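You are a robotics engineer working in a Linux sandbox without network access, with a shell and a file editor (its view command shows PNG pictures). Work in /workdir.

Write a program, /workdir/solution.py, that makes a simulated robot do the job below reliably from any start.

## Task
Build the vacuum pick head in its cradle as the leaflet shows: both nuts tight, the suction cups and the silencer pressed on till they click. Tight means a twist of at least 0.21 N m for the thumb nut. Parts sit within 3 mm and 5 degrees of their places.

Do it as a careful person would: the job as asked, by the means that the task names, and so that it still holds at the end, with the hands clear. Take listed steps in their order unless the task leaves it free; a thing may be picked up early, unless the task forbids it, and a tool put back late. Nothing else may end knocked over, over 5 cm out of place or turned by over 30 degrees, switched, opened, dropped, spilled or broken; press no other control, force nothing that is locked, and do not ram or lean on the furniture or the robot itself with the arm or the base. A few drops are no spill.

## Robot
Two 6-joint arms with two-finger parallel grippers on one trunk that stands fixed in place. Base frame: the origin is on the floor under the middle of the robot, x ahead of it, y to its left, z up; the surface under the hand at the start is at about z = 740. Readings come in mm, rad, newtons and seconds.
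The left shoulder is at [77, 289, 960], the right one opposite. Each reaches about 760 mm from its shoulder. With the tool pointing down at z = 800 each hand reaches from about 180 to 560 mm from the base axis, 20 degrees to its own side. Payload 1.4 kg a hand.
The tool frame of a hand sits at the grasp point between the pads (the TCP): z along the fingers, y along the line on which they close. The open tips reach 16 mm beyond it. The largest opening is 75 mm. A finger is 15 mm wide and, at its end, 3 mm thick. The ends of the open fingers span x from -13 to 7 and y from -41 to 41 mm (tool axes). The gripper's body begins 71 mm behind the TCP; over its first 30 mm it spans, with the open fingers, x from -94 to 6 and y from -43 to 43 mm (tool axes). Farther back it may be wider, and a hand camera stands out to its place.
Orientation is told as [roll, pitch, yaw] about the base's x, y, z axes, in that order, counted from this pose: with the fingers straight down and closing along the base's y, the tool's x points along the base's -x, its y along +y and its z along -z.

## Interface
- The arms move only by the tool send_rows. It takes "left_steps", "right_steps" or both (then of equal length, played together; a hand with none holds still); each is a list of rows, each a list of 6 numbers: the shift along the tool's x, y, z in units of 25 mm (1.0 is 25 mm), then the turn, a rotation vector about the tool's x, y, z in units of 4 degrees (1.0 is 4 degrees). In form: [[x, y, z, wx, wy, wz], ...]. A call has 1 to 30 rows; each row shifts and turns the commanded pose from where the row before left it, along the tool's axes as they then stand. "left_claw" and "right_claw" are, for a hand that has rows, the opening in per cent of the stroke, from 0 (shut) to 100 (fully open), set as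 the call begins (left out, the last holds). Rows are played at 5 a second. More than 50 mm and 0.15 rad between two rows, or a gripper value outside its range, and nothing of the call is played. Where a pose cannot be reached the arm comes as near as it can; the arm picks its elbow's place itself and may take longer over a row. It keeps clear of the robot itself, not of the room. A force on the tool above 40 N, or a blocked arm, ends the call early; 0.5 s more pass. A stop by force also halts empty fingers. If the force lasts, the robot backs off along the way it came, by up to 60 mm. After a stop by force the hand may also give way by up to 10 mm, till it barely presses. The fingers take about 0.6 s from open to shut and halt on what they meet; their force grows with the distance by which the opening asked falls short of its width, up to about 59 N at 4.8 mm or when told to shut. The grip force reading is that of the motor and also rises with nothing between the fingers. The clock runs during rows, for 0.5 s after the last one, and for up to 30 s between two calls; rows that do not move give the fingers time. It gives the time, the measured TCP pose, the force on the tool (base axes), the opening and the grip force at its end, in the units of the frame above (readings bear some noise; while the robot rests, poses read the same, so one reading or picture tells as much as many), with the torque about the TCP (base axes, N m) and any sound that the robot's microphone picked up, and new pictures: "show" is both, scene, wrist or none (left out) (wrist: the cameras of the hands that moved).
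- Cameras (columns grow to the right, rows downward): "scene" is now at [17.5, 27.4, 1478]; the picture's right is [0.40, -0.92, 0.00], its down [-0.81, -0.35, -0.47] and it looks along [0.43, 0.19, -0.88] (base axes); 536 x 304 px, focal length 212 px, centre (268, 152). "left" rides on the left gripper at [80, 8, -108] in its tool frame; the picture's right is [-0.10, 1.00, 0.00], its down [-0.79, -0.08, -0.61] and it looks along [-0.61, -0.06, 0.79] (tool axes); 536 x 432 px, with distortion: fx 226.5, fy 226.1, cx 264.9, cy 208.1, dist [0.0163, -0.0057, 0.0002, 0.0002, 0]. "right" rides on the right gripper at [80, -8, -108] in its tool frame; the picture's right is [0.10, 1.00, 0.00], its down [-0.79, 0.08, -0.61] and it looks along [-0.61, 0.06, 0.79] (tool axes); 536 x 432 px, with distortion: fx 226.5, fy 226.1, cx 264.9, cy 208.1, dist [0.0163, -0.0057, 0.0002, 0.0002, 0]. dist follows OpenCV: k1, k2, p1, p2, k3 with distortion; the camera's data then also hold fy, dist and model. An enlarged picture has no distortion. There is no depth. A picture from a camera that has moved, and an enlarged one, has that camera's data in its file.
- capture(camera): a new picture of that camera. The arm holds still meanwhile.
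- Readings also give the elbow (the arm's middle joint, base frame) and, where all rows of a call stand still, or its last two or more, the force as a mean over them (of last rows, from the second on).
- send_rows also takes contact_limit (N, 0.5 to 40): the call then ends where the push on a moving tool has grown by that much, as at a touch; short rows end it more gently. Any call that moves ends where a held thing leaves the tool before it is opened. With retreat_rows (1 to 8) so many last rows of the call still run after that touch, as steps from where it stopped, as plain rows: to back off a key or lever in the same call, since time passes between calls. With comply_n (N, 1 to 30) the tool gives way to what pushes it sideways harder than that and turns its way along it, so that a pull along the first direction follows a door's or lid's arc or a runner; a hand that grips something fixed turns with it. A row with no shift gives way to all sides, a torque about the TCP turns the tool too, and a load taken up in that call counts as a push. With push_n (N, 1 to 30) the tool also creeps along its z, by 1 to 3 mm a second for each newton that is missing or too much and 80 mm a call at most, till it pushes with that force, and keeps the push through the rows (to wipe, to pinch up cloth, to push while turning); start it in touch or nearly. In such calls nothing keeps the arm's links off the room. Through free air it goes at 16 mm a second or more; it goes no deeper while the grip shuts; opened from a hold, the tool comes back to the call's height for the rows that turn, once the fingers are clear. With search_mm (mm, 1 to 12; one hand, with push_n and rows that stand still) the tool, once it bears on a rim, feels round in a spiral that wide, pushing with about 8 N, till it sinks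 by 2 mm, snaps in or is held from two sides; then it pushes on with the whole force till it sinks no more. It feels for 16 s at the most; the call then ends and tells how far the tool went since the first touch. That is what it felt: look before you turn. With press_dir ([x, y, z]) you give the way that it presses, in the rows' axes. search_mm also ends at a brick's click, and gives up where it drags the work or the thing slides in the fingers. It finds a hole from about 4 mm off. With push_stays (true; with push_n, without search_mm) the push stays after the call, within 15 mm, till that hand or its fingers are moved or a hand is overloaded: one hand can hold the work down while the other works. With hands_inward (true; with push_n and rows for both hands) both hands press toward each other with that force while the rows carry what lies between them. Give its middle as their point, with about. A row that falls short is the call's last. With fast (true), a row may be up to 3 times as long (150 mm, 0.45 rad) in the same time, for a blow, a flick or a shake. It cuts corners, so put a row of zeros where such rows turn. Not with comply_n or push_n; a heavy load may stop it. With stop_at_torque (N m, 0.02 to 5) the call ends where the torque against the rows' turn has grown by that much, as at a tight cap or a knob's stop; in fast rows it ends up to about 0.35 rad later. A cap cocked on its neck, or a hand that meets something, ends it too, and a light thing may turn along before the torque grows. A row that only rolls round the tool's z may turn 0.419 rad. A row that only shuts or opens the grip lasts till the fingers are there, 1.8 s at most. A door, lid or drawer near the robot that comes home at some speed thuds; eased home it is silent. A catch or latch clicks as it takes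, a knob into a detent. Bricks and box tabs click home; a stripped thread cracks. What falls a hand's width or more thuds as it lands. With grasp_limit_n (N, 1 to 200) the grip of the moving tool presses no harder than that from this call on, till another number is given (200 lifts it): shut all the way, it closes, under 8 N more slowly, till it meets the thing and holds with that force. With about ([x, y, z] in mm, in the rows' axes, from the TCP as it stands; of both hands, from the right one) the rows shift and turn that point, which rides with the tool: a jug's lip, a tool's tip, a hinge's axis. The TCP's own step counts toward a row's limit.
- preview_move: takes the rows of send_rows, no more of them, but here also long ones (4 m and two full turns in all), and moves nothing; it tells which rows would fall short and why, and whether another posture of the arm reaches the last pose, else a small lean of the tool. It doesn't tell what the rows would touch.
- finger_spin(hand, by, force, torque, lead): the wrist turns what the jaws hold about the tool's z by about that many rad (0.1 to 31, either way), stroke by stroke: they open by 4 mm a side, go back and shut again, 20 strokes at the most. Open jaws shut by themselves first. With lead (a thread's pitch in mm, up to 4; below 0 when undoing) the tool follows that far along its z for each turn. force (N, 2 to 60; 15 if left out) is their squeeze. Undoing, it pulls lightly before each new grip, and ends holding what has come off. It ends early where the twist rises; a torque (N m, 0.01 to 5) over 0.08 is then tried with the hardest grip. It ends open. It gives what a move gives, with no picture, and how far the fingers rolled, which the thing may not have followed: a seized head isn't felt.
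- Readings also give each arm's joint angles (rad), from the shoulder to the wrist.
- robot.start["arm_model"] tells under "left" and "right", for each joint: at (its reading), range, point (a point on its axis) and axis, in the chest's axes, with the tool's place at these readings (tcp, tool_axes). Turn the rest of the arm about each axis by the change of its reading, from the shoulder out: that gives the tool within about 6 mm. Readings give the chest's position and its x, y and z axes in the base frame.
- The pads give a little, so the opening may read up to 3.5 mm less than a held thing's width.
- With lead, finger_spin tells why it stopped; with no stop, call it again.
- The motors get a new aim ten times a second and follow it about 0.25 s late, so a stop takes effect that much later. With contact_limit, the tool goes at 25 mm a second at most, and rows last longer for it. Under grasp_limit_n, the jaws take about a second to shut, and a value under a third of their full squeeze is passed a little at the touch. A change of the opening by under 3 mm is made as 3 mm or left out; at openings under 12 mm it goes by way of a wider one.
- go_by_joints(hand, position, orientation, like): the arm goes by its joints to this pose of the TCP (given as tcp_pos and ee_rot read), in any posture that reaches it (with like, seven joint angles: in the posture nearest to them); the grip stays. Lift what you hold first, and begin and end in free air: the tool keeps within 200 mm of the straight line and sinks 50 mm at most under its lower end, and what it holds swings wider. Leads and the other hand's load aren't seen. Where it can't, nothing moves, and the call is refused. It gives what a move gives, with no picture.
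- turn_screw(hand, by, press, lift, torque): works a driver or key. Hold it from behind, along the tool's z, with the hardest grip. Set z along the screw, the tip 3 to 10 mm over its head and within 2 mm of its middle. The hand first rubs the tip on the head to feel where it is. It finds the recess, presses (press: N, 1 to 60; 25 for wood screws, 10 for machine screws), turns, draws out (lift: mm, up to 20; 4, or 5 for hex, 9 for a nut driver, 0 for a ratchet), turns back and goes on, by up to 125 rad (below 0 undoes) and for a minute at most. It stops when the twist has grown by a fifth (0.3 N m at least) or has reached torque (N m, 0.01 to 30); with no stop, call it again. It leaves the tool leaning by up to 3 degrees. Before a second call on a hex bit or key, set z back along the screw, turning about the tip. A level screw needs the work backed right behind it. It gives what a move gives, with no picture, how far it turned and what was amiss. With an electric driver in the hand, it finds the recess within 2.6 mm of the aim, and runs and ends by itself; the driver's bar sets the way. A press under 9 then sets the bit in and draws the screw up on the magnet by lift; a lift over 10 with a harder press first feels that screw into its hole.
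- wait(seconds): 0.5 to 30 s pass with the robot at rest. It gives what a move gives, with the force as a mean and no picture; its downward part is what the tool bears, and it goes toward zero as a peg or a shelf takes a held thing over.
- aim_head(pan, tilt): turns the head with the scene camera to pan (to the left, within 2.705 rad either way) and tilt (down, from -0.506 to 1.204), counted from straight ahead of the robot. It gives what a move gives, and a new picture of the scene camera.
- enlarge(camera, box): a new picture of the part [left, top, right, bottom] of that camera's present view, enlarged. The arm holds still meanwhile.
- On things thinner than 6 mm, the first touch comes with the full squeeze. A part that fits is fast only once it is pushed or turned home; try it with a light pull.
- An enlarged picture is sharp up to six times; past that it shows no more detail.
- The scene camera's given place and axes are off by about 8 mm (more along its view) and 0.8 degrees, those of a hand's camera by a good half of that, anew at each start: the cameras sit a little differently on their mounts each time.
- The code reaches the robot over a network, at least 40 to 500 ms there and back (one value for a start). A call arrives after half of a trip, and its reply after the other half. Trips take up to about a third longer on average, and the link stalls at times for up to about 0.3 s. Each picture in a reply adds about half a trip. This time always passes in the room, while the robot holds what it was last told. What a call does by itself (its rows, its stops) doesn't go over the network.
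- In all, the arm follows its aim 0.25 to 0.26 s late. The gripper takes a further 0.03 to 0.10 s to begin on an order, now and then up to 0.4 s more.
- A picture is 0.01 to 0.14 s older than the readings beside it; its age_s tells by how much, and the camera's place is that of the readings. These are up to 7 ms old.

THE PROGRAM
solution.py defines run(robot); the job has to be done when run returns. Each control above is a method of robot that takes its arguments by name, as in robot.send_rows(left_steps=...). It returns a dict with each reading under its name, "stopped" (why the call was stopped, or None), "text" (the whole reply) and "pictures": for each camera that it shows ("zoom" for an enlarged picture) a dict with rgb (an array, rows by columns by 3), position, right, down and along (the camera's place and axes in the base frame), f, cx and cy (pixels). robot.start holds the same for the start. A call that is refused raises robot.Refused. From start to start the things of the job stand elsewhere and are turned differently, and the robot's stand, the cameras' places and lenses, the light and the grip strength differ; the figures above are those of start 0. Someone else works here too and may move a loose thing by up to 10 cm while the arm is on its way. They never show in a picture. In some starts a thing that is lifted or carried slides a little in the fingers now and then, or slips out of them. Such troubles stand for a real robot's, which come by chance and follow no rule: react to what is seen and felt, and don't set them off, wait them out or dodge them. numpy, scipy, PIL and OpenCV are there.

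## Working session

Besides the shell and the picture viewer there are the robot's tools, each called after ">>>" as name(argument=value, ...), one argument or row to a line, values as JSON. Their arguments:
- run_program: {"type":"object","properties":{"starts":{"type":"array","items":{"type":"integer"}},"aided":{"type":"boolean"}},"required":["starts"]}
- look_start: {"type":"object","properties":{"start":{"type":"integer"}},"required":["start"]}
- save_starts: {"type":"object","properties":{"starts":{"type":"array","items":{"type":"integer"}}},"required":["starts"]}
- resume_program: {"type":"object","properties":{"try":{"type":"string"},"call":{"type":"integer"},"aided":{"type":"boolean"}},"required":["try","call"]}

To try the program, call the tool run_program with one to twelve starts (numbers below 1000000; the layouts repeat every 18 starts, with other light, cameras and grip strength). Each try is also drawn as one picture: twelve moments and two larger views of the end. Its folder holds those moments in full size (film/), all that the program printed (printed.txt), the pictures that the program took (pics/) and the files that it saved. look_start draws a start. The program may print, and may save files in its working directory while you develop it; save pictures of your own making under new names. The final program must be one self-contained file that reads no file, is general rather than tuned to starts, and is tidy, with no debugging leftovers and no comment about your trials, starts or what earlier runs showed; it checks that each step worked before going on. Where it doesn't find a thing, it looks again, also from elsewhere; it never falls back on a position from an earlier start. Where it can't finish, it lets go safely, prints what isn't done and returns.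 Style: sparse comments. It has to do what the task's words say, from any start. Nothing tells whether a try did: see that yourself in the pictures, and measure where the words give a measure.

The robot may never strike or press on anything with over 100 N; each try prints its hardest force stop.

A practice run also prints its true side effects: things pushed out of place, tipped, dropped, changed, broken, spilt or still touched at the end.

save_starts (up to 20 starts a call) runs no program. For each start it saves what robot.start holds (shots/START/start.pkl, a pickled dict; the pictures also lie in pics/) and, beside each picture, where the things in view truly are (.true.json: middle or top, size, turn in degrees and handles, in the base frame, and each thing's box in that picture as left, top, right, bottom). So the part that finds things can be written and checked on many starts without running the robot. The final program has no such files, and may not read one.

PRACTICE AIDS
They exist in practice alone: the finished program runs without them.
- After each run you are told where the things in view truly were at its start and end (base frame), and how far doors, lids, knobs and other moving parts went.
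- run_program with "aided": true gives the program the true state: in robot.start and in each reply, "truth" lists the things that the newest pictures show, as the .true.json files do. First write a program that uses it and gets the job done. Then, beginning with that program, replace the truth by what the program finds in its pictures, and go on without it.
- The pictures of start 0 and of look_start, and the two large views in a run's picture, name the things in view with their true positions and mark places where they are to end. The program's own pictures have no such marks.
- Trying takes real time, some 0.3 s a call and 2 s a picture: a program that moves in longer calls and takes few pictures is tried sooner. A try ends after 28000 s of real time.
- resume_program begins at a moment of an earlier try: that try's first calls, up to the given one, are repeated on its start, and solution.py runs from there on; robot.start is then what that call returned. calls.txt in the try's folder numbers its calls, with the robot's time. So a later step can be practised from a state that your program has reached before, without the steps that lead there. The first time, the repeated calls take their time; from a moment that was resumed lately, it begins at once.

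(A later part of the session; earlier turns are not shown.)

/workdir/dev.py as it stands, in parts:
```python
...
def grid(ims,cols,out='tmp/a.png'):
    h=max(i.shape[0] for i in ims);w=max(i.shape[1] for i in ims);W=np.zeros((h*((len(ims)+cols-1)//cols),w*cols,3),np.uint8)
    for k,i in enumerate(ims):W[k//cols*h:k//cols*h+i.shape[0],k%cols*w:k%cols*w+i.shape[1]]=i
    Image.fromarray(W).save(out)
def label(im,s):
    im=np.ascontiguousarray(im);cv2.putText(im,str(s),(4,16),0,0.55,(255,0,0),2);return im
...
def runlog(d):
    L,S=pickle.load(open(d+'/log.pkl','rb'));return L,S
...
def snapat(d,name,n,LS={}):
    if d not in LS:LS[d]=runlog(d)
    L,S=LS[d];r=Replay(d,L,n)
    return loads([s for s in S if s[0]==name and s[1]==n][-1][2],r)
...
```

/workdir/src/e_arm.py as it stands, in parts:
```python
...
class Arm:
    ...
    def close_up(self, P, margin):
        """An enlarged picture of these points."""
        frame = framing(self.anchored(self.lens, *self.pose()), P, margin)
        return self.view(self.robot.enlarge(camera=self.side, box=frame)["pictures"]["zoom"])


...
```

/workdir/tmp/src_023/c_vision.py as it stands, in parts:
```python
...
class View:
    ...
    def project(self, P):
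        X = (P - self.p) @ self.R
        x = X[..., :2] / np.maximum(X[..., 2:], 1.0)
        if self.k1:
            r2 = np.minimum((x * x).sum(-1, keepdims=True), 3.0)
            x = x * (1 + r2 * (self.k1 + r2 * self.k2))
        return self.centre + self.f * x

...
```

View /workdir/tmp/a.png

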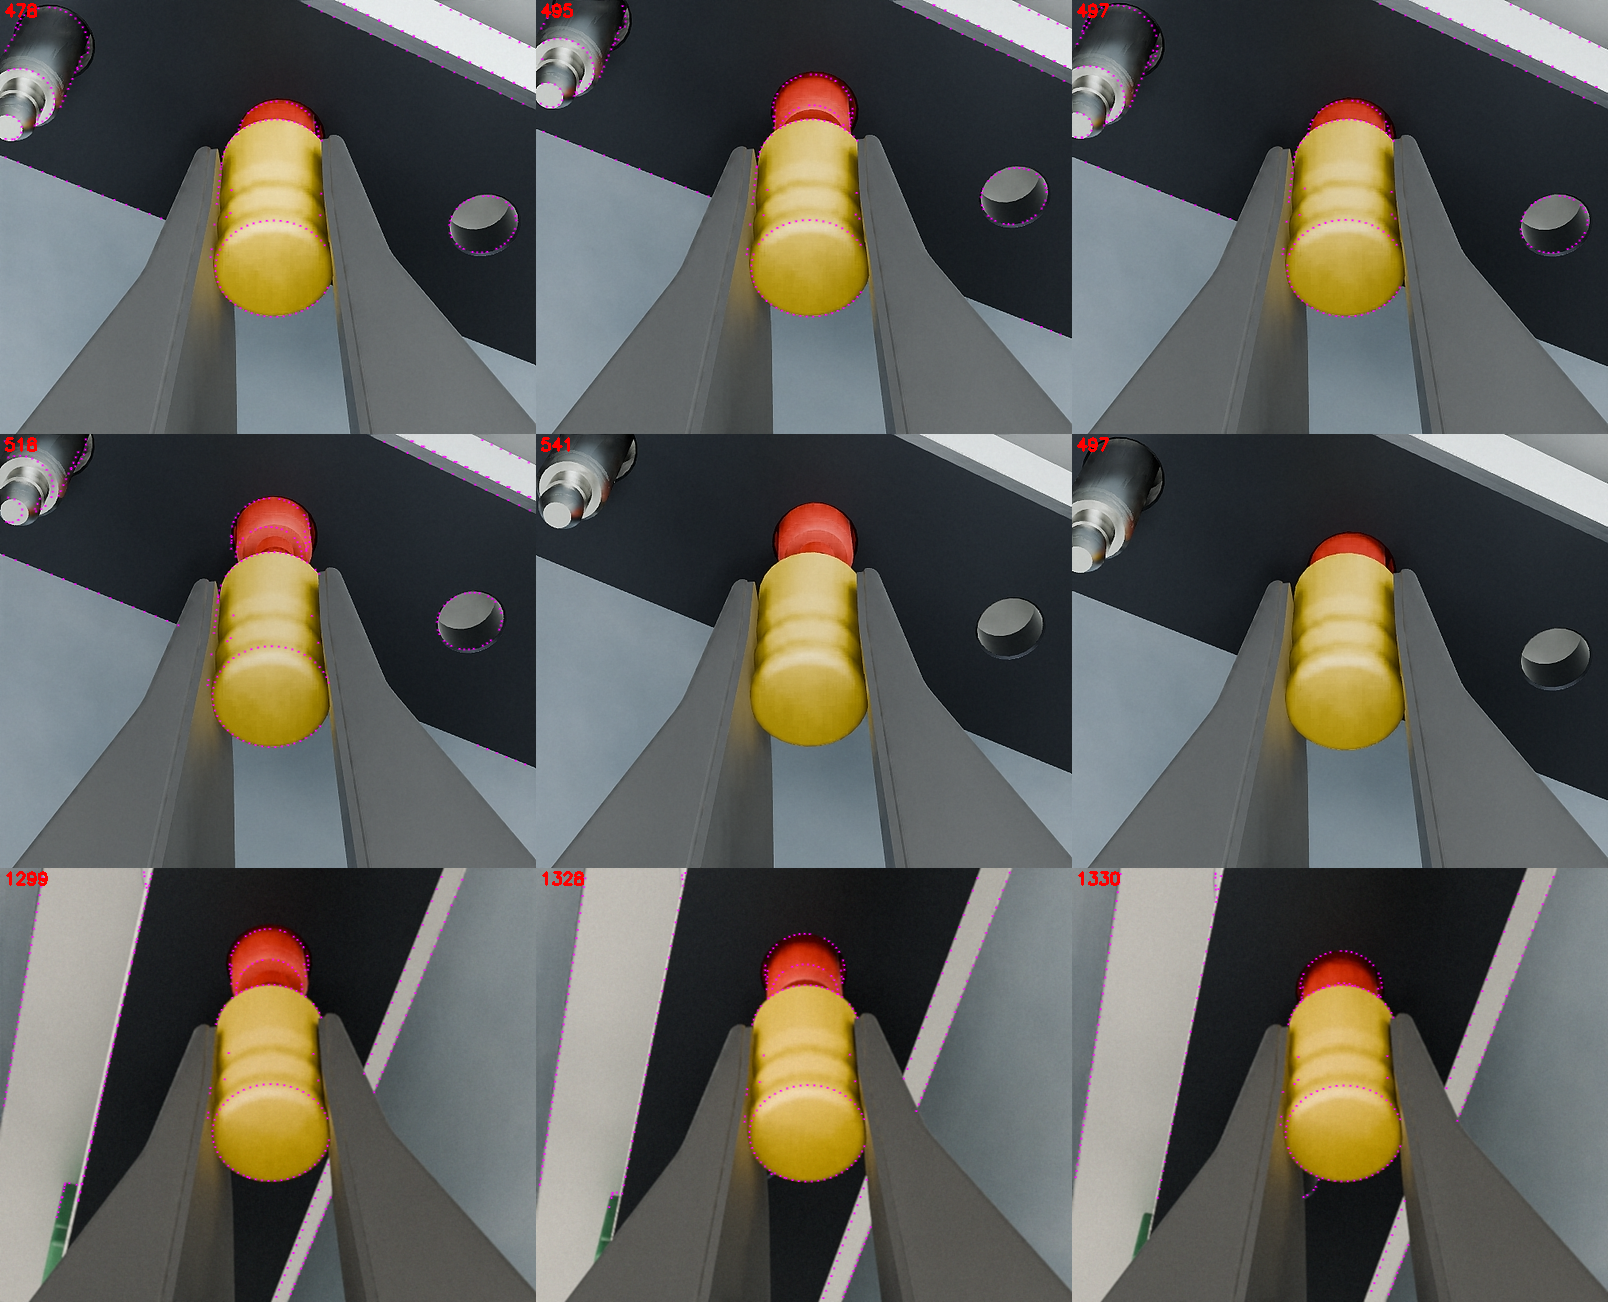

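```bash
cd /workdir && export OMP_NUM_THREADS=1; cat > t59.py <<'E'
from dev import *
ims=[]
for kind in('silencer','cup'):
  c=0
  for s in (54,59,64,70,67):
    d=f'runs/024_start{s}';L,S=runlog(d)
    for nm,n,_ in S:
        if nm=='inspect' and c<3:
            b,(a,),_=snapat(d,nm,n)
            if a.held.kind==kind:
                v=a.close_up(a.held.corners,8);uv=v.project(a.held.middle).astype(int);im=cv2.resize(v.rgb,None,fx=2,fy=2,interpolation=cv2.INTER_CUBIC)
                ims.append(label(im[max(0,2*uv[1]-280):2*uv[1]+300,2*uv[0]-230:2*uv[0]+230],f'{s} {n} {a.way.pitch}'));c+=1;break
grid(ims,3)
E
python t59.py
```

```text
(no output)
```

View /workdir/tmp/a.png

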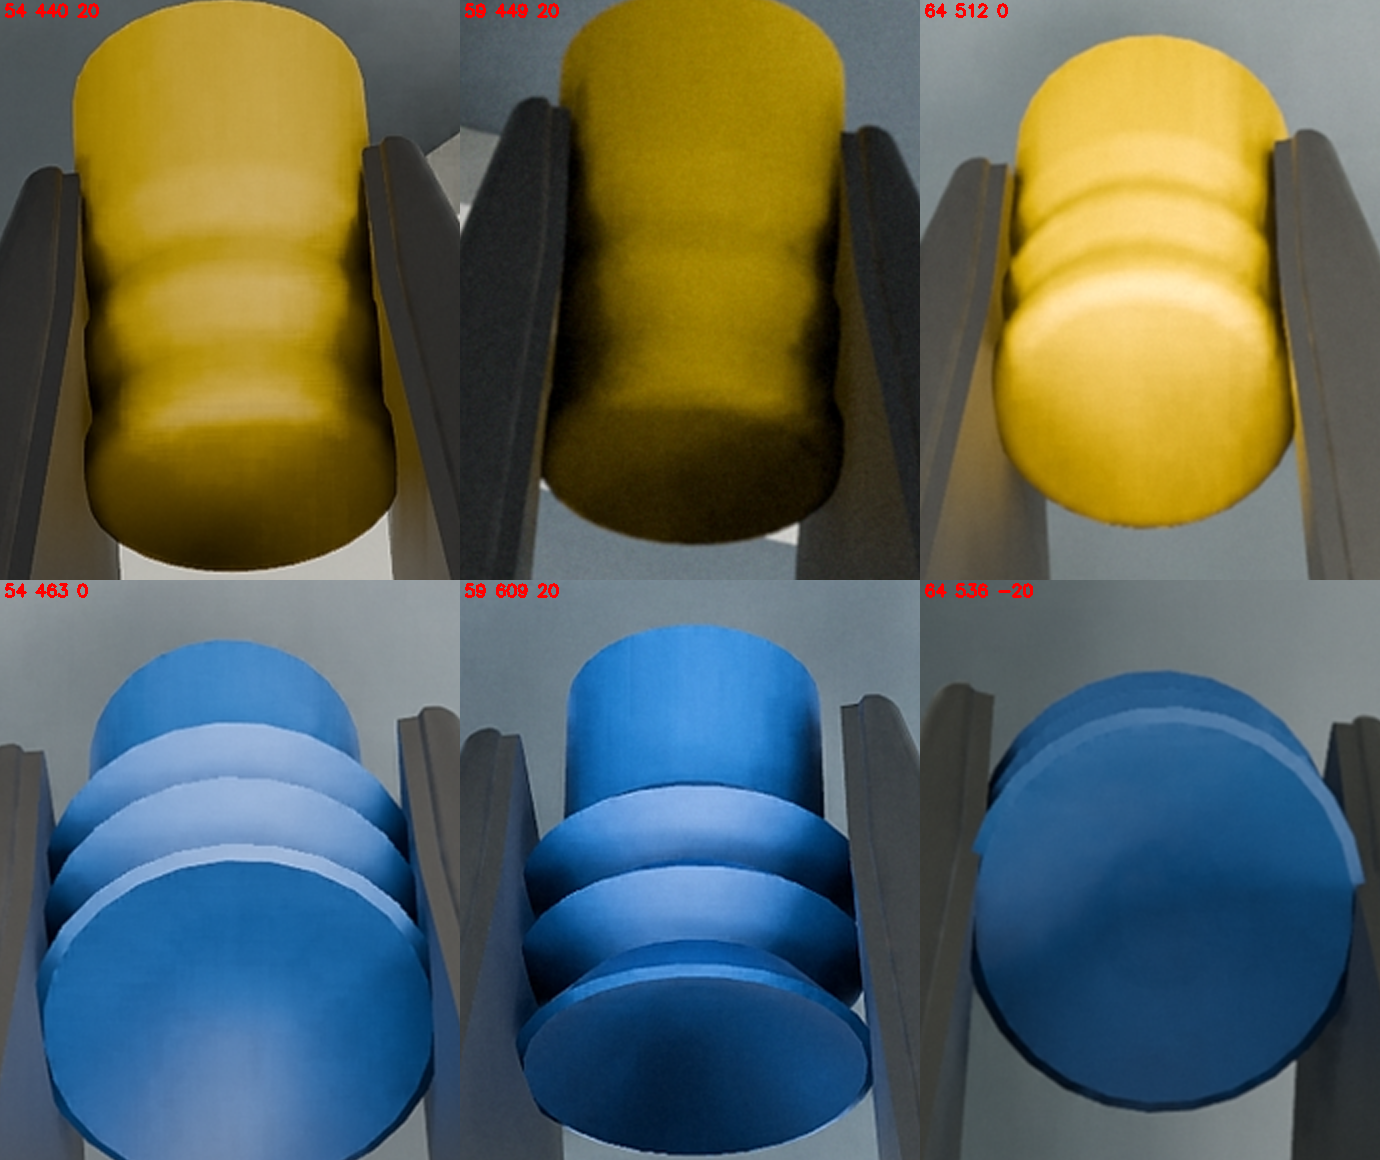

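```bash
cd /workdir && wc -l src/*.py && cat src/a_geom.py src/b_shapes.py
```

```text
    98 src/a_geom.py
   220 src/b_shapes.py
   204 src/c_vision.py
   383 src/d_find.py
   275 src/e_arm.py
   158 src/f_bench.py
   154 src/g_find.py
   268 src/h_hand.py
   364 src/i_job.py
  2124 total
"""Builds the vacuum pick head in its cradle. Lengths are in mm, angles in rad."""
from itertools import islice

import cv2
import numpy as np
from scipy.linalg import block_diag
from scipy.spatial import ConvexHull
from scipy.spatial.transform import Rotation

EX, EY, UP = np.eye(3)
DOWNWARD = np.diag([-1.0, 1.0, -1.0])
DEG = np.pi / 180


# ---------------------------------------------------------------- geometry

def norm(v):
    return np.linalg.norm(v, axis=-1)


def unit(v):
    return v / (norm(v)[..., None] + 1e-12)


def turn(w):
    return Rotation.from_rotvec(w).as_matrix()


def about(axis, angle):
    return turn(np.multiply.outer(angle, axis))


def turn_of(R):
    return Rotation.from_matrix(R).as_rotvec()


def swing(a, b):
    """The shortest rotation that takes direction a to direction b."""
    w = np.cross(a, b)
    return turn(unit(w) * np.arctan2(norm(w), np.dot(a, b)))


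def angle_between(a, b):
    return np.arctan2(norm(np.cross(a, b)), np.sum(a * b, -1))


def heading(v):
    return np.arctan2(v[..., 1], v[..., 0])


def flat(v):
    return v * [1, 1, 0]


def lattice(*axes):
    return np.stack(np.meshgrid(*axes, indexing="ij"), -1).reshape(-1, len(axes))


class Kinematics:
    """Closed-form kinematics of one arm, for arrays of poses; the right arm mirrors the left."""
    BASE = np.array([60.0, 300.0, 960.0])
    WRIST = np.array([-44.0, 0.0, -166.3])
    REST = np.array([[1.0, 0, 0], [0, 0, -1], [0, 1, 0]])
    SHOULDER, UPPER, FORE, KINK, LINK = 20.0, 264.0, 252.24, -0.2402, 74.0
    JOINTS = [0, 1, 3, 4, 5, 6]

    def __init__(self, side, ranges):
        self.mirror = np.array([1.0, 1.0 if side == "left" else -1.0, 1.0])
        self.base = self.BASE * self.mirror
        self.low, self.high = np.array(ranges)[self.JOINTS].T

    def joints(self, p, R):
        p, R = p * self.mirror, R * np.outer(self.mirror, self.mirror)
        w = p + R @ self.WRIST - self.BASE
        q1 = -heading(w)
        A = about(UP, q1) @ R @ self.REST.T
        pitch = np.arctan2(A[..., 2, 1], -A[..., 0, 1]) + np.pi / 2
        r = norm(flat(w)) - self.SHOULDER - self.LINK * np.sin(pitch)
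        z = w[..., 2] - self.LINK * np.cos(pitch)
        c = (r * r + z * z - self.UPPER ** 2 - self.FORE ** 2) / (2 * self.UPPER * self.FORE)
        bend = np.arccos(np.clip(c, -1, 1))
        q2 = np.arctan2(r, z) - np.arctan2(self.FORE * np.sin(bend), self.UPPER + self.FORE * np.cos(bend))
        q3 = bend - self.KINK
        return np.stack([q1, q2, q3, pitch - q2 - q3, np.arccos(np.clip(A[..., 1, 1], -1, 1)),
                         np.arctan2(-A[..., 1, 0], A[..., 1, 2])], -1)

    def pose(self, q):
        q1, q2, q3, q4, q5, q6 = np.moveaxis(q, -1, 0)
        links = ((self.UPPER, q2), (self.FORE, q2 + q3 + self.KINK), (self.LINK, q2 + q3 + q4))
        r = self.SHOULDER + sum(length * np.sin(a) for length, a in links)
        z = sum(length * np.cos(a) for length, a in links)
        R = about(UP, -q1) @ about(EY, q2 + q3 + q4) @ about(EX, -q5) @ about(EY, q6) @ self.REST
        p = self.BASE + np.stack([r * np.cos(q1), -r * np.sin(q1), z], -1) - R @ self.WRIST
        return p * self.mirror, R * np.outer(self.mirror, self.mirror)

    def margin(self, q):
        """How far a posture is from the joint limits and from the stretched elbow."""
        return np.minimum(np.minimum(q - self.low, self.high - q).min(-1), (q[..., 2] + self.KINK - 0.2) / 2)


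# ---------------------------------------------------------------- shapes

TABLE, MAT = 740.0, 746.0
PORTS, STUDS = (-76.0, -38.0, 38.0, 76.0), (-118.0, 118.0)
RACK_HOLES = [(-86, 7.5), (-43, 7.5), (0, 7.5), (43, 7.5), (86, 9.7)]


def box(lo, hi):
    return lattice(*zip(lo, hi)).astype(float)


def box_lines(v):
    return [(v[i], v[i + k]) for i in range(8) for k in (1, 2, 4) if not i & k]


def chain(points):
    return list(zip(points, points[1:]))


def loop(points, z):
    return chain([(x, y, z) for x, y in points + points[:1]])


def along(a, b, step):
    a, b = np.array(a, float), np.array(b, float)
    n = max(1, round(norm(b - a) / step))
    return a + (np.arange(n)[:, None] + 0.5) / n * (b - a), np.tile((b - a) / n, (n, 1))


def around(x, r, z, step):
    n = max(12, round(2 * np.pi * r / step))
    a = np.arange(n) * 2 * np.pi / n
    out = np.c_[np.cos(a), np.sin(a), 0 * a]
    return r * out + [x, 0, z], np.cross(UP, out) * 2 * np.pi * r / n


class Shape:
    """Convex solids and turned profiles (x, [(r, z), ...]), with the lines and rings that show on them."""

    def __init__(self, solids=(), lines=(), lathes=(), rings=(), step=2.07, fine=0.83):
        self.solids = [np.array(v, float) for v in solids]
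        self.planes = [np.unique(ConvexHull(v).equations.round(6), axis=0) for v in self.solids]
        self.lathes = [(x, np.array(p, float)) for x, p in lathes]
        marks = [along(a, b, step) for a, b in lines] + [around(*ring, fine) for ring in rings]
        self.marks = [np.vstack([np.zeros((0, 3))] + [m[k] for m in marks]) for k in (0, 1)]
        self.cones = np.array([(x, *a, *b) for x, p in self.lathes for a, b in chain(p) if b[1] > a[1]]).reshape(-1, 5)
        flanks = [np.hstack(along(c[:3], c[[0, 3, 4]], fine * 0.7)) for c in self.cones]
        self.flanks = np.vstack([np.zeros((0, 6))] + flanks)
        self.corners = np.vstack(self.solids + [around(x, r, z, 4)[0] for x, p in self.lathes for r, z in p])
        self.lo, self.hi = self.corners.min(0), self.corners.max(0)

    def edges(self, eye):
        """Points of the outline as seen from the eye, and the piece of outline that each stands for."""
        x, r, z, _, dr, dz = self.flanks.T
        c = (r + dr * (eye[2] - z) / dz) / (np.hypot(eye[0] - x, eye[1]) + 1e-9)
        P, T = [self.marks[0]], [self.marks[1]]
        for side in (1, -1):
            a = np.arctan2(eye[1], eye[0] - x) + side * np.arccos(np.clip(c, -1, 1))
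            P.append(np.c_[x + r * np.cos(a), r * np.sin(a), z])
            T.append(np.c_[dr * np.cos(a), dr * np.sin(a), dz] * (np.abs(c) < 0.97)[:, None])
        return np.vstack(P), np.vstack(T)

    def hides(self, P, eye):
        far = norm(eye - P)
        D = (eye - P) / far[:, None] + 1e-9
        a, b = (self.lo - P) / D, (self.hi - P) / D
        i = np.flatnonzero(np.minimum(np.maximum(a, b).min(1), far) > np.maximum(np.minimum(a, b).max(1), 0.3))
        hidden = np.zeros(len(P), bool)
        P, D = P[i], D[i]
        for planes in self.planes:
            rate = D @ planes[:, :3].T
            t = -(P @ planes[:, :3].T + planes[:, 3] + 0.1) / rate
            hidden[i] |= np.where(rate > 0, t, 1e9).min(1) > np.where(rate < 0, t, 0.6).max(1)
        if len(self.cones):
            x, r0, z0, r1, z1 = self.cones.T
            (px, py, pz), (dx, dy, dz) = P.T[:, :, None], D.T[:, :, None]
            a, b, k = (z0 - pz) / dz, (z1 - pz) / dz, (r1 - r0) / (z1 - z0)
            t0, t1 = np.maximum(np.minimum(a, b), 0.3), np.maximum(a, b)
            r, dr, px = r0 - 0.05 + k * (pz - z0), k * dz, px - x
            A, B, C = dx * dx + dy * dy - dr * dr, px * dx + py * dy - r * dr, px * px + py * py - r * r
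            for t in (t0, t1, np.clip(-B / A, t0, t1)):
                hidden[i] |= ((t1 > t0) & (A * t * t + 2 * B * t + C < 0)).any(1)
        return hidden

    def distance(self, P):
        d = [(P @ planes[:, :3].T + planes[:, 3]).max(-1) for planes in self.planes]
        for x, r0, z0, r1, z1 in self.cones:
            side = np.hypot(P[..., 0] - x, P[..., 1]) - max(r0, r1)
            d.append(np.maximum(side, np.maximum(z0 - P[..., 2], P[..., 2] - z1)))
        return np.min(d, 0)


def turned(profile, rings, bores=()):
    return Shape(lathes=[(0, profile)], rings=[(0, *profile[i]) for i in rings] + [(0, *b) for b in bores])


def slab(length, width, height, holes=(), step=2.07):
    v = box((-length / 2, -width / 2, 0), (length / 2, width / 2, height))
    return Shape([v], box_lines(v), rings=[(x, r, height) for x, r in holes], step=step)


def bored(centre, port, stud):
    return [(0, centre)] + [(x, port) for x in PORTS] + [(x, stud) for x in STUDS]


def cradle_shape(length=149.7, width=44.7, base=9.7, inner=100.3, outer=145.6, half=25.5, pocket=16.0, end=136.0,
                 floor=30.0, top=35.7):
    solids = [box((-length, -width, 0), (length, width, base))]
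    lines = box_lines(solids[0])
    for s in (1, -1):
        a, b, e = s * inner, s * outer, s * end
        solids += [box((a, -half, 1), (b, half, floor)), box((e, -half, 1), (b, half, top)),
                   box((a, -half, 1), (b, -pocket, top)), box((a, pocket, 1), (b, half, top))]
        block = [(a, -half), (b, -half), (b, half), (a, half)]
        hollow = [(a, pocket), (e, pocket), (e, -pocket), (a, -pocket)]
        lines += loop(block + hollow, top) + loop(block, 10.2) + loop(hollow, floor)
        lines += [((x, y, base), (x, y, top)) for x, y in block]
    return Shape(solids, lines)


def bar_shape(length=134.7, half=14.7, under=14.3, top=21.7, boss=24.7, foot=5.7, stud=3.9, crown=2.7, chamfer=1.5):
    v = box((-length, -half, under), (length, half, top))
    studs = [(x, [(stud, top), (stud, 72 - chamfer), (crown, 72)]) for x in STUDS]
    rings = [(0, boss, 0.3), (0, boss, foot)] + [(x, *ring) for x in STUDS for ring in ((stud, 22), (crown, 72))]
    return Shape([v], box_lines(v), studs + [(0, [(boss, 0), (boss, foot)])], rings)


def leaflet_shape(half=212.0, back=150.0, height=260.0):
    face = [(-half, 0, 0), (half, 0, 0), (half, back, height), (-half, back, height)]
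    return Shape([face + [(-half, 190, 0), (half, 190, 0)]], chain(face + face[:1]), step=6.1)


def basket_shape(x=161.0, y=127.0, height=57.5):
    lines = []
    for z in (0, height):
        for s in (1, -1):
            lines += [((20 - x, s * y, z), (x - 20, s * y, z)), ((s * x, 20 - y, z), (s * x, y - 20, z))]
    return Shape([box((-x, -y, 0), (x, y, height))], lines, step=6.1)


def finger_shape():
    """The finger on the +y side, shut."""
    end = [(x, y, 16) for x in (6.0, -5.2) for y in (0, 2.9)]
    knee = [(x, y, -10) for x in (7.4, -26.5) for y in (0, 6.8)]
    root = [(x, y, -35) for x in (7.4, -55) for y in (0, 24)]
    slide = [(x, y, z) for x in (7.4, -94) for y in (0, 33) for z in (-47, -72)]
    lines = [(end[1], knee[1]), (end[2], knee[2]), (end[0], knee[0]), (end[0], end[2]), (end[0], (6.0, 2.1, 16))]
    return Shape([end + knee, knee + root, root + slide], lines, step=0.43)


SHAPES = {
    "mat": slab(812, 329, MAT - TABLE, step=6.1),
    "rack": slab(212.5, 34.4, 6.5, RACK_HOLES),
    "leaflet": leaflet_shape(),
    "basket": basket_shape(),
    "cradle": cradle_shape(),
    "bar": bar_shape(),
    "manifold": slab(270, 44, 24, bored(9.25, 7.25, 4.5)),
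    "plate": slab(270, 44, 8, bored(6.5, 5.6, 4.5)),
    "filter": turned([(5.8, 0), (7, 1.2), (7, 8.8), (5.8, 10)], (0, 1, 2, 3)),
    "stem": turned([(5.8, 0), (7, 1.2), (7, 10.5), (5, 10.5), (5, 39), (4.2, 40), (2.9, 40), (2.9, 46.6), (1.75, 49)],
                   (0, 1, 2, 5, 8)),
    "cartridge": turned([(7.8, 0), (9, 1.2), (9, 21.5), (6, 21.5), (6, 37), (5.2, 38), (2.9, 38), (2.9, 44.6), (1.75, 47)],
                        (0, 1, 2, 5, 8)),
    "nut": turned([(9, 0), (9, 4.8), (14.8, 4.8), (14.8, 16)], (0, 1, 2, 3), [(4.2, 0), (4.2, 16)]),
    "silencer": turned([(8, 0), (8, 12), (7.3, 14), (8, 16), (8, 18), (7.3, 20), (8, 22), (8, 25), (7.3, 26)], (0, 8),
                       [(3.1, 0)]),
    "cup": turned([(7.5, 0), (7.5, 11), (9.9, 12.8), (6.8, 15.6), (9.9, 17.9), (6.8, 20.3), (10.1, 24)], (0, 2, 4, 6),
                  [(3.1, 0)]),
    "finger": finger_shape(),
    "palm": Shape([box((-96, -52, -105), (8, 52, -50)), box((-105, -60, -200), (17, 60, -105))]),
    "camera": Shape([[(x, y, z) for x, z in ((72, -110), (96, -93), (116, -118), (92, -135)) for y in (-26, 26)],
                     box((0, -16, -122), (80, 16, -106))]),
    "limb": turned([(42, -35), (42, 295)], ()),
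    "wrist": turned([(48, -40), (48, 120)], ()),
    "stand": Shape([box((-200, -525, 790), (165, 500, 857))] + [box((10, y - 50, 857), (110, y + 50, 950)) for y in (-300, 300)]),
}
LONG = ("cradle", "bar", "manifold", "plate")
SMALL = {"filter": 4, "stem": 4, "cartridge": 1, "nut": 2, "silencer": 1, "cup": 4}


class Thing:
    def __init__(self, kind, p, R=np.eye(3)):
        self.kind, self.shape, self.p, self.R = kind, SHAPES[kind], np.array(p, float), R
        self.match = 0.0
        self.seen = 0.0

    def world(self, P):
        return np.asarray(P) @ self.R.T + self.p

    def local(self, P):
        return (P - self.p) @ self.R

    def move(self, shift, rotation, centre):
        self.p, self.R = centre + rotation @ (self.p - centre) + shift, rotation @ self.R

    def copy(self):
        return Thing(self.kind, self.p, self.R)

    @property
    def axis(self):
        return self.R[:, 2]

    @property
    def upright(self):
        return self.R[2, 2] > 0.97

    @property
    def corners(self):
        return self.world(self.shape.corners)

    @property
    def height(self):
        return self.shape.hi[2]

    @property
    def middle(self):
        return self.p + self.axis * self.height / 2
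```

```bash
cd /workdir && cat src/c_vision.py
```

```text
# ---------------------------------------------------------------- fitting shapes to pictures

class View:
    def __init__(self, picture):
        self.rgb = np.ascontiguousarray(picture["rgb"], np.uint8)
        self.size = np.array(self.rgb.shape[1::-1])
        self.f = np.array([picture["f"], picture.get("fy", picture["f"])])
        self.centre = np.array([picture["cx"], picture["cy"]]) - 0.5
        self.k1, self.k2 = picture["dist"][:2] if picture.get("dist") is not None else (0.0, 0.0)
        self.p = np.array(picture["position"], float)
        self.R = Rotation.from_matrix(np.array([picture[k] for k in ("right", "down", "along")]).T).as_matrix()
        self.blurred, self.screens = {}, []

    move = Thing.move

    def project(self, P):
        X = (P - self.p) @ self.R
        x = X[..., :2] / np.maximum(X[..., 2:], 1.0)
        if self.k1:
            r2 = np.minimum((x * x).sum(-1, keepdims=True), 3.0)
            x = x * (1 + r2 * (self.k1 + r2 * self.k2))
        return self.centre + self.f * x

    def ray(self, uv):
        x = x0 = (np.asarray(uv, float) - self.centre) / self.f
        for _ in range(3):
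            r2 = np.minimum((x * x).sum(-1, keepdims=True), 3.0)
            x = x0 / (1 + r2 * (self.k1 + r2 * self.k2))
        return x @ self.R[:, :2].T + self.R[:, 2]

    def pixels(self):
        return np.stack(np.meshgrid(*map(np.arange, self.size)), -1)

    def at_height(self, uv, z):
        d = self.ray(uv)
        return self.p + d * (z - self.p[2]) / np.minimum(d[..., 2:], -1e-3)

    def scale(self, P):
        """Pixels per mm at P."""
        return self.f[0] / np.maximum((P - self.p) @ self.R[:, 2], 1.0)

    def shows(self, P, border=3):
        uv = self.project(P)
        return ((uv > border) & (uv < self.size - 1 - border)).all(-1) & ((P - self.p) @ self.R[:, 2] > 25)

    def sample(self, uv, blur=0.7):
        blur = 0.7 * 1.5 ** round(np.log(max(blur, 0.7) / 0.7) / np.log(1.5))
        if blur not in self.blurred:
            self.blurred[blur] = cv2.GaussianBlur(self.rgb.astype(np.float32), (0, 0), blur)
        n = uv.size // 2
        at = np.zeros((n // 1024 + 1, 1024, 2), np.float32)
        at.reshape(-1, 2)[:n] = uv.reshape(-1, 2)
        values = cv2.remap(self.blurred[blur], at, None, cv2.INTER_LINEAR, borderMode=cv2.BORDER_REPLICATE)
        return values.reshape(-1, 3)[:n].reshape(uv.shape[:-1] + (3,))

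    def edginess(self, uv, normal, blur):
        """0..1: how much the picture looks like an edge with this normal."""
        n = normal * max(blur, 0.8)
        across, lengthwise = (norm(self.sample(uv + d, blur) - self.sample(uv - d, blur)) for d in (n, n[..., ::-1] * [-1, 1]))
        return np.maximum(across - lengthwise, 0) / (across + lengthwise + 8)


def unhidden(view, P, blockers):
    i = np.flatnonzero(view.shows(P))
    for b in list(blockers) + view.screens:
        if len(i):
            i = i[~b.shape.hides(b.local(P[i]), b.local(view.p))]
    return i


def outline(view, things, blockers, spacing=3.0):
    """Visible outline points, their tangents and their owners, a few pixels apart."""
    parts = []
    for k, t in enumerate(things):
        P, T = t.shape.edges(t.local(view.p))
        P, T = t.world(P), T @ t.R.T
        length = np.cumsum(norm(view.project(P + T / 2) - view.project(P - T / 2)) * view.shows(P))
        keep = np.diff(length // spacing, prepend=0) > 0
        parts.append((P[keep], T[keep], np.full(keep.sum(), k)))
    P, T, owner = (np.concatenate(a) for a in zip(*parts))
    i = unhidden(view, P, list(things) + [b for b in blockers if b not in things])
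    return P[i], unit(T[i]), owner[i]


def normals(view, P, T):
    uv = view.project(P)
    return uv, unit(view.project(P + 0.1 * T) - uv)[..., ::-1] * [-1, 1]


def nearest_edges(view, uv, n, reach):
    """Offset along each normal to the likeliest edge, and that edge's strength."""
    step = max(0.5, reach / 8)
    s = np.arange(-round(reach / step) - 2, round(reach / step) + 3) * step
    at = uv[:, None] + s[:, None] * n[:, None]
    t = n[:, None, ::-1] * [-1, 1]
    v = sum(view.sample(at + k * t, step) for k in (-1.2, 0, 1.2)) / 3
    g = norm(v[:, 2:] - v[:, :-2])
    a, b, c, s = g[:, :-2], g[:, 1:-1], g[:, 2:], s[2:-2]
    score = ((b >= a) & (b > c)) * b / (b + 10) * np.exp(-(s / reach) ** 2)
    at = np.arange(len(uv)), score.argmax(1)
    a, b, c = a[at], b[at], c[at]
    return s[at[1]] + step * np.clip(0.5 * (a - c) / np.minimum(a - 2 * b + c, -1e-6), -1, 1), b * (score[at] > 0)


def rate(view, P, T, moves, centre, blur, most=240):
    """How well an outline fits after each move (shift, turn about the centre); poor moves drop out early."""
    order = np.random.default_rng(0).permutation(len(P))[:most]
    score, alive = np.zeros(len(moves)), np.arange(len(moves))
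    for n in (24, 80, most) if len(moves) > 500 else (most,):
        i = order[:n]
        score[:] = 0
        for part in np.array_split(alive, len(alive) * n // 200000 + 1):
            Q = turn(moves[part, 3:]).transpose(0, 2, 1)
            X = (P[i] - centre) @ Q + centre + moves[part, None, :3]
            score[part] = (view.edginess(*normals(view, X, T[i] @ Q), blur) * view.shows(X)).sum(1) / max(len(i), 1)
        alive = np.argsort(-score)[:max(200, len(alive) // 6)]
    return score


class Freedom:
    """Things (or views) that may move as one, and the spread of that move: three shifts, three turns."""

    def __init__(self, members, centre, spread, axes=np.eye(3)):
        self.members, self.centre = members, np.array(centre, float)
        self.basis = np.kron(np.eye(2), axes) * np.array(spread, float)
        self.used = np.zeros(6)

    def apply(self, x):
        self.used += x
        m = self.basis @ x
        for member in self.members:
            member.move(m[:3], turn(m[3:]), self.centre)
        self.centre = self.centre + m[:3]


def refine(views, things, blockers, freedoms, reach=2.0, rounds=6):
    """Pulls outlines onto the edges within reach (mm); leaves each thing's share of matched outline in .match."""
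    for fraction in np.geomspace(1, min(1.0, 0.5 / reach), rounds):
        rows, errors, weights, widths, owners, hits = [], [], [], [], [], []
        for view in views:
            P, T, owner = outline(view, things, blockers)
            if not len(P):
                continue
            uv, n = normals(view, P, T)
            scale = np.median(view.scale(P))
            L = np.clip(reach * fraction * scale, 2.0, 30.0)
            s, strength = nearest_edges(view, uv, n, L)
            g = np.stack([((view.project(P + 0.01 * e) - uv) * n).sum(1) * 100 for e in np.eye(3)], 1)
            J = []
            for f in freedoms:
                sign = np.array([t in f.members for t in things], float)[owner] - (view in f.members)
                J.append(sign[:, None] * np.c_[g, np.cross(P - f.centre, g)] @ f.basis)
            sigma = np.hypot(0.6, 0.25 * scale)
            rows.append(np.hstack(J) / sigma)
            errors.append(s / sigma)
            weights.append(strength / (strength + 4) * (strength > 1.5))
            widths.append(np.full(len(s), 0.5 * L / sigma))
            owners.append(owner)
            hits.append(strength > 2)
        if not rows:
            for t in things:
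                t.match = t.seen = 0.0
            return 0.0
        J, e, w0, width, owner, hit = (np.concatenate(a) for a in (rows, errors, weights, widths, owners, hits))
        used = np.concatenate([f.used for f in freedoms])
        x = np.zeros(len(used))
        for k in (2, 1.4, 1, 0.8, 0.7, 0.7):
            w = w0 / (1 + ((e - J @ x) / (k * width)) ** 2) ** 2
            x = np.linalg.solve(J.T @ (J * w[:, None]) + np.eye(len(x)), J.T @ (w * e) - used)
        for f, part in zip(freedoms, x.reshape(-1, 6)):
            f.apply(part)
    doubt = np.linalg.inv(J.T @ (J * w[:, None]) / 6 + np.eye(len(x)))
    for k, f in enumerate(freedoms):
        f.doubt = f.basis @ doubt[6 * k:6 * k + 6, 6 * k:6 * k + 6] @ f.basis.T
    hit &= np.abs(e - J @ x) < 1.2
    for k, t in enumerate(things):
        t.seen = (owner == k).sum()
        t.match = hit[owner == k].sum() / max(t.seen, 8)
    return hit.mean()


def snap(view, things, blockers, freedom, ranges, step):
    """Tries a grid of moves (ranges: shifts in mm and turns along the freedom's axes) and takes the best."""
    P, T, _ = outline(view, things, blockers)
    if len(P) < 10:
        return 0.0
    lever = np.percentile(norm(P - freedom.centre), 80)
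    steps = [step] * 3 + [1.5 * step / lever] * 3
    grid = lattice(*[np.arange(-round(r / s), round(r / s) + 1) * s for r, s in zip(ranges, steps)])
    axes = unit(freedom.basis.T)
    moves = grid @ axes
    score = rate(view, P, T, moves, freedom.centre, 0.55 * step * np.median(view.scale(P)))
    best = (score * (1 - 0.05 * ((grid / np.maximum(ranges, 1e-9)) ** 2).sum(1))).argmax()
    shift, Q = moves[best, :3], turn(moves[best, 3:])
    for member in freedom.members:
        if view in freedom.members:
            member.move(-shift, Q.T, freedom.centre + shift)
        else:
            member.move(shift, Q, freedom.centre)
    if view not in freedom.members:
        freedom.centre = freedom.centre + shift
    return score[best]
```

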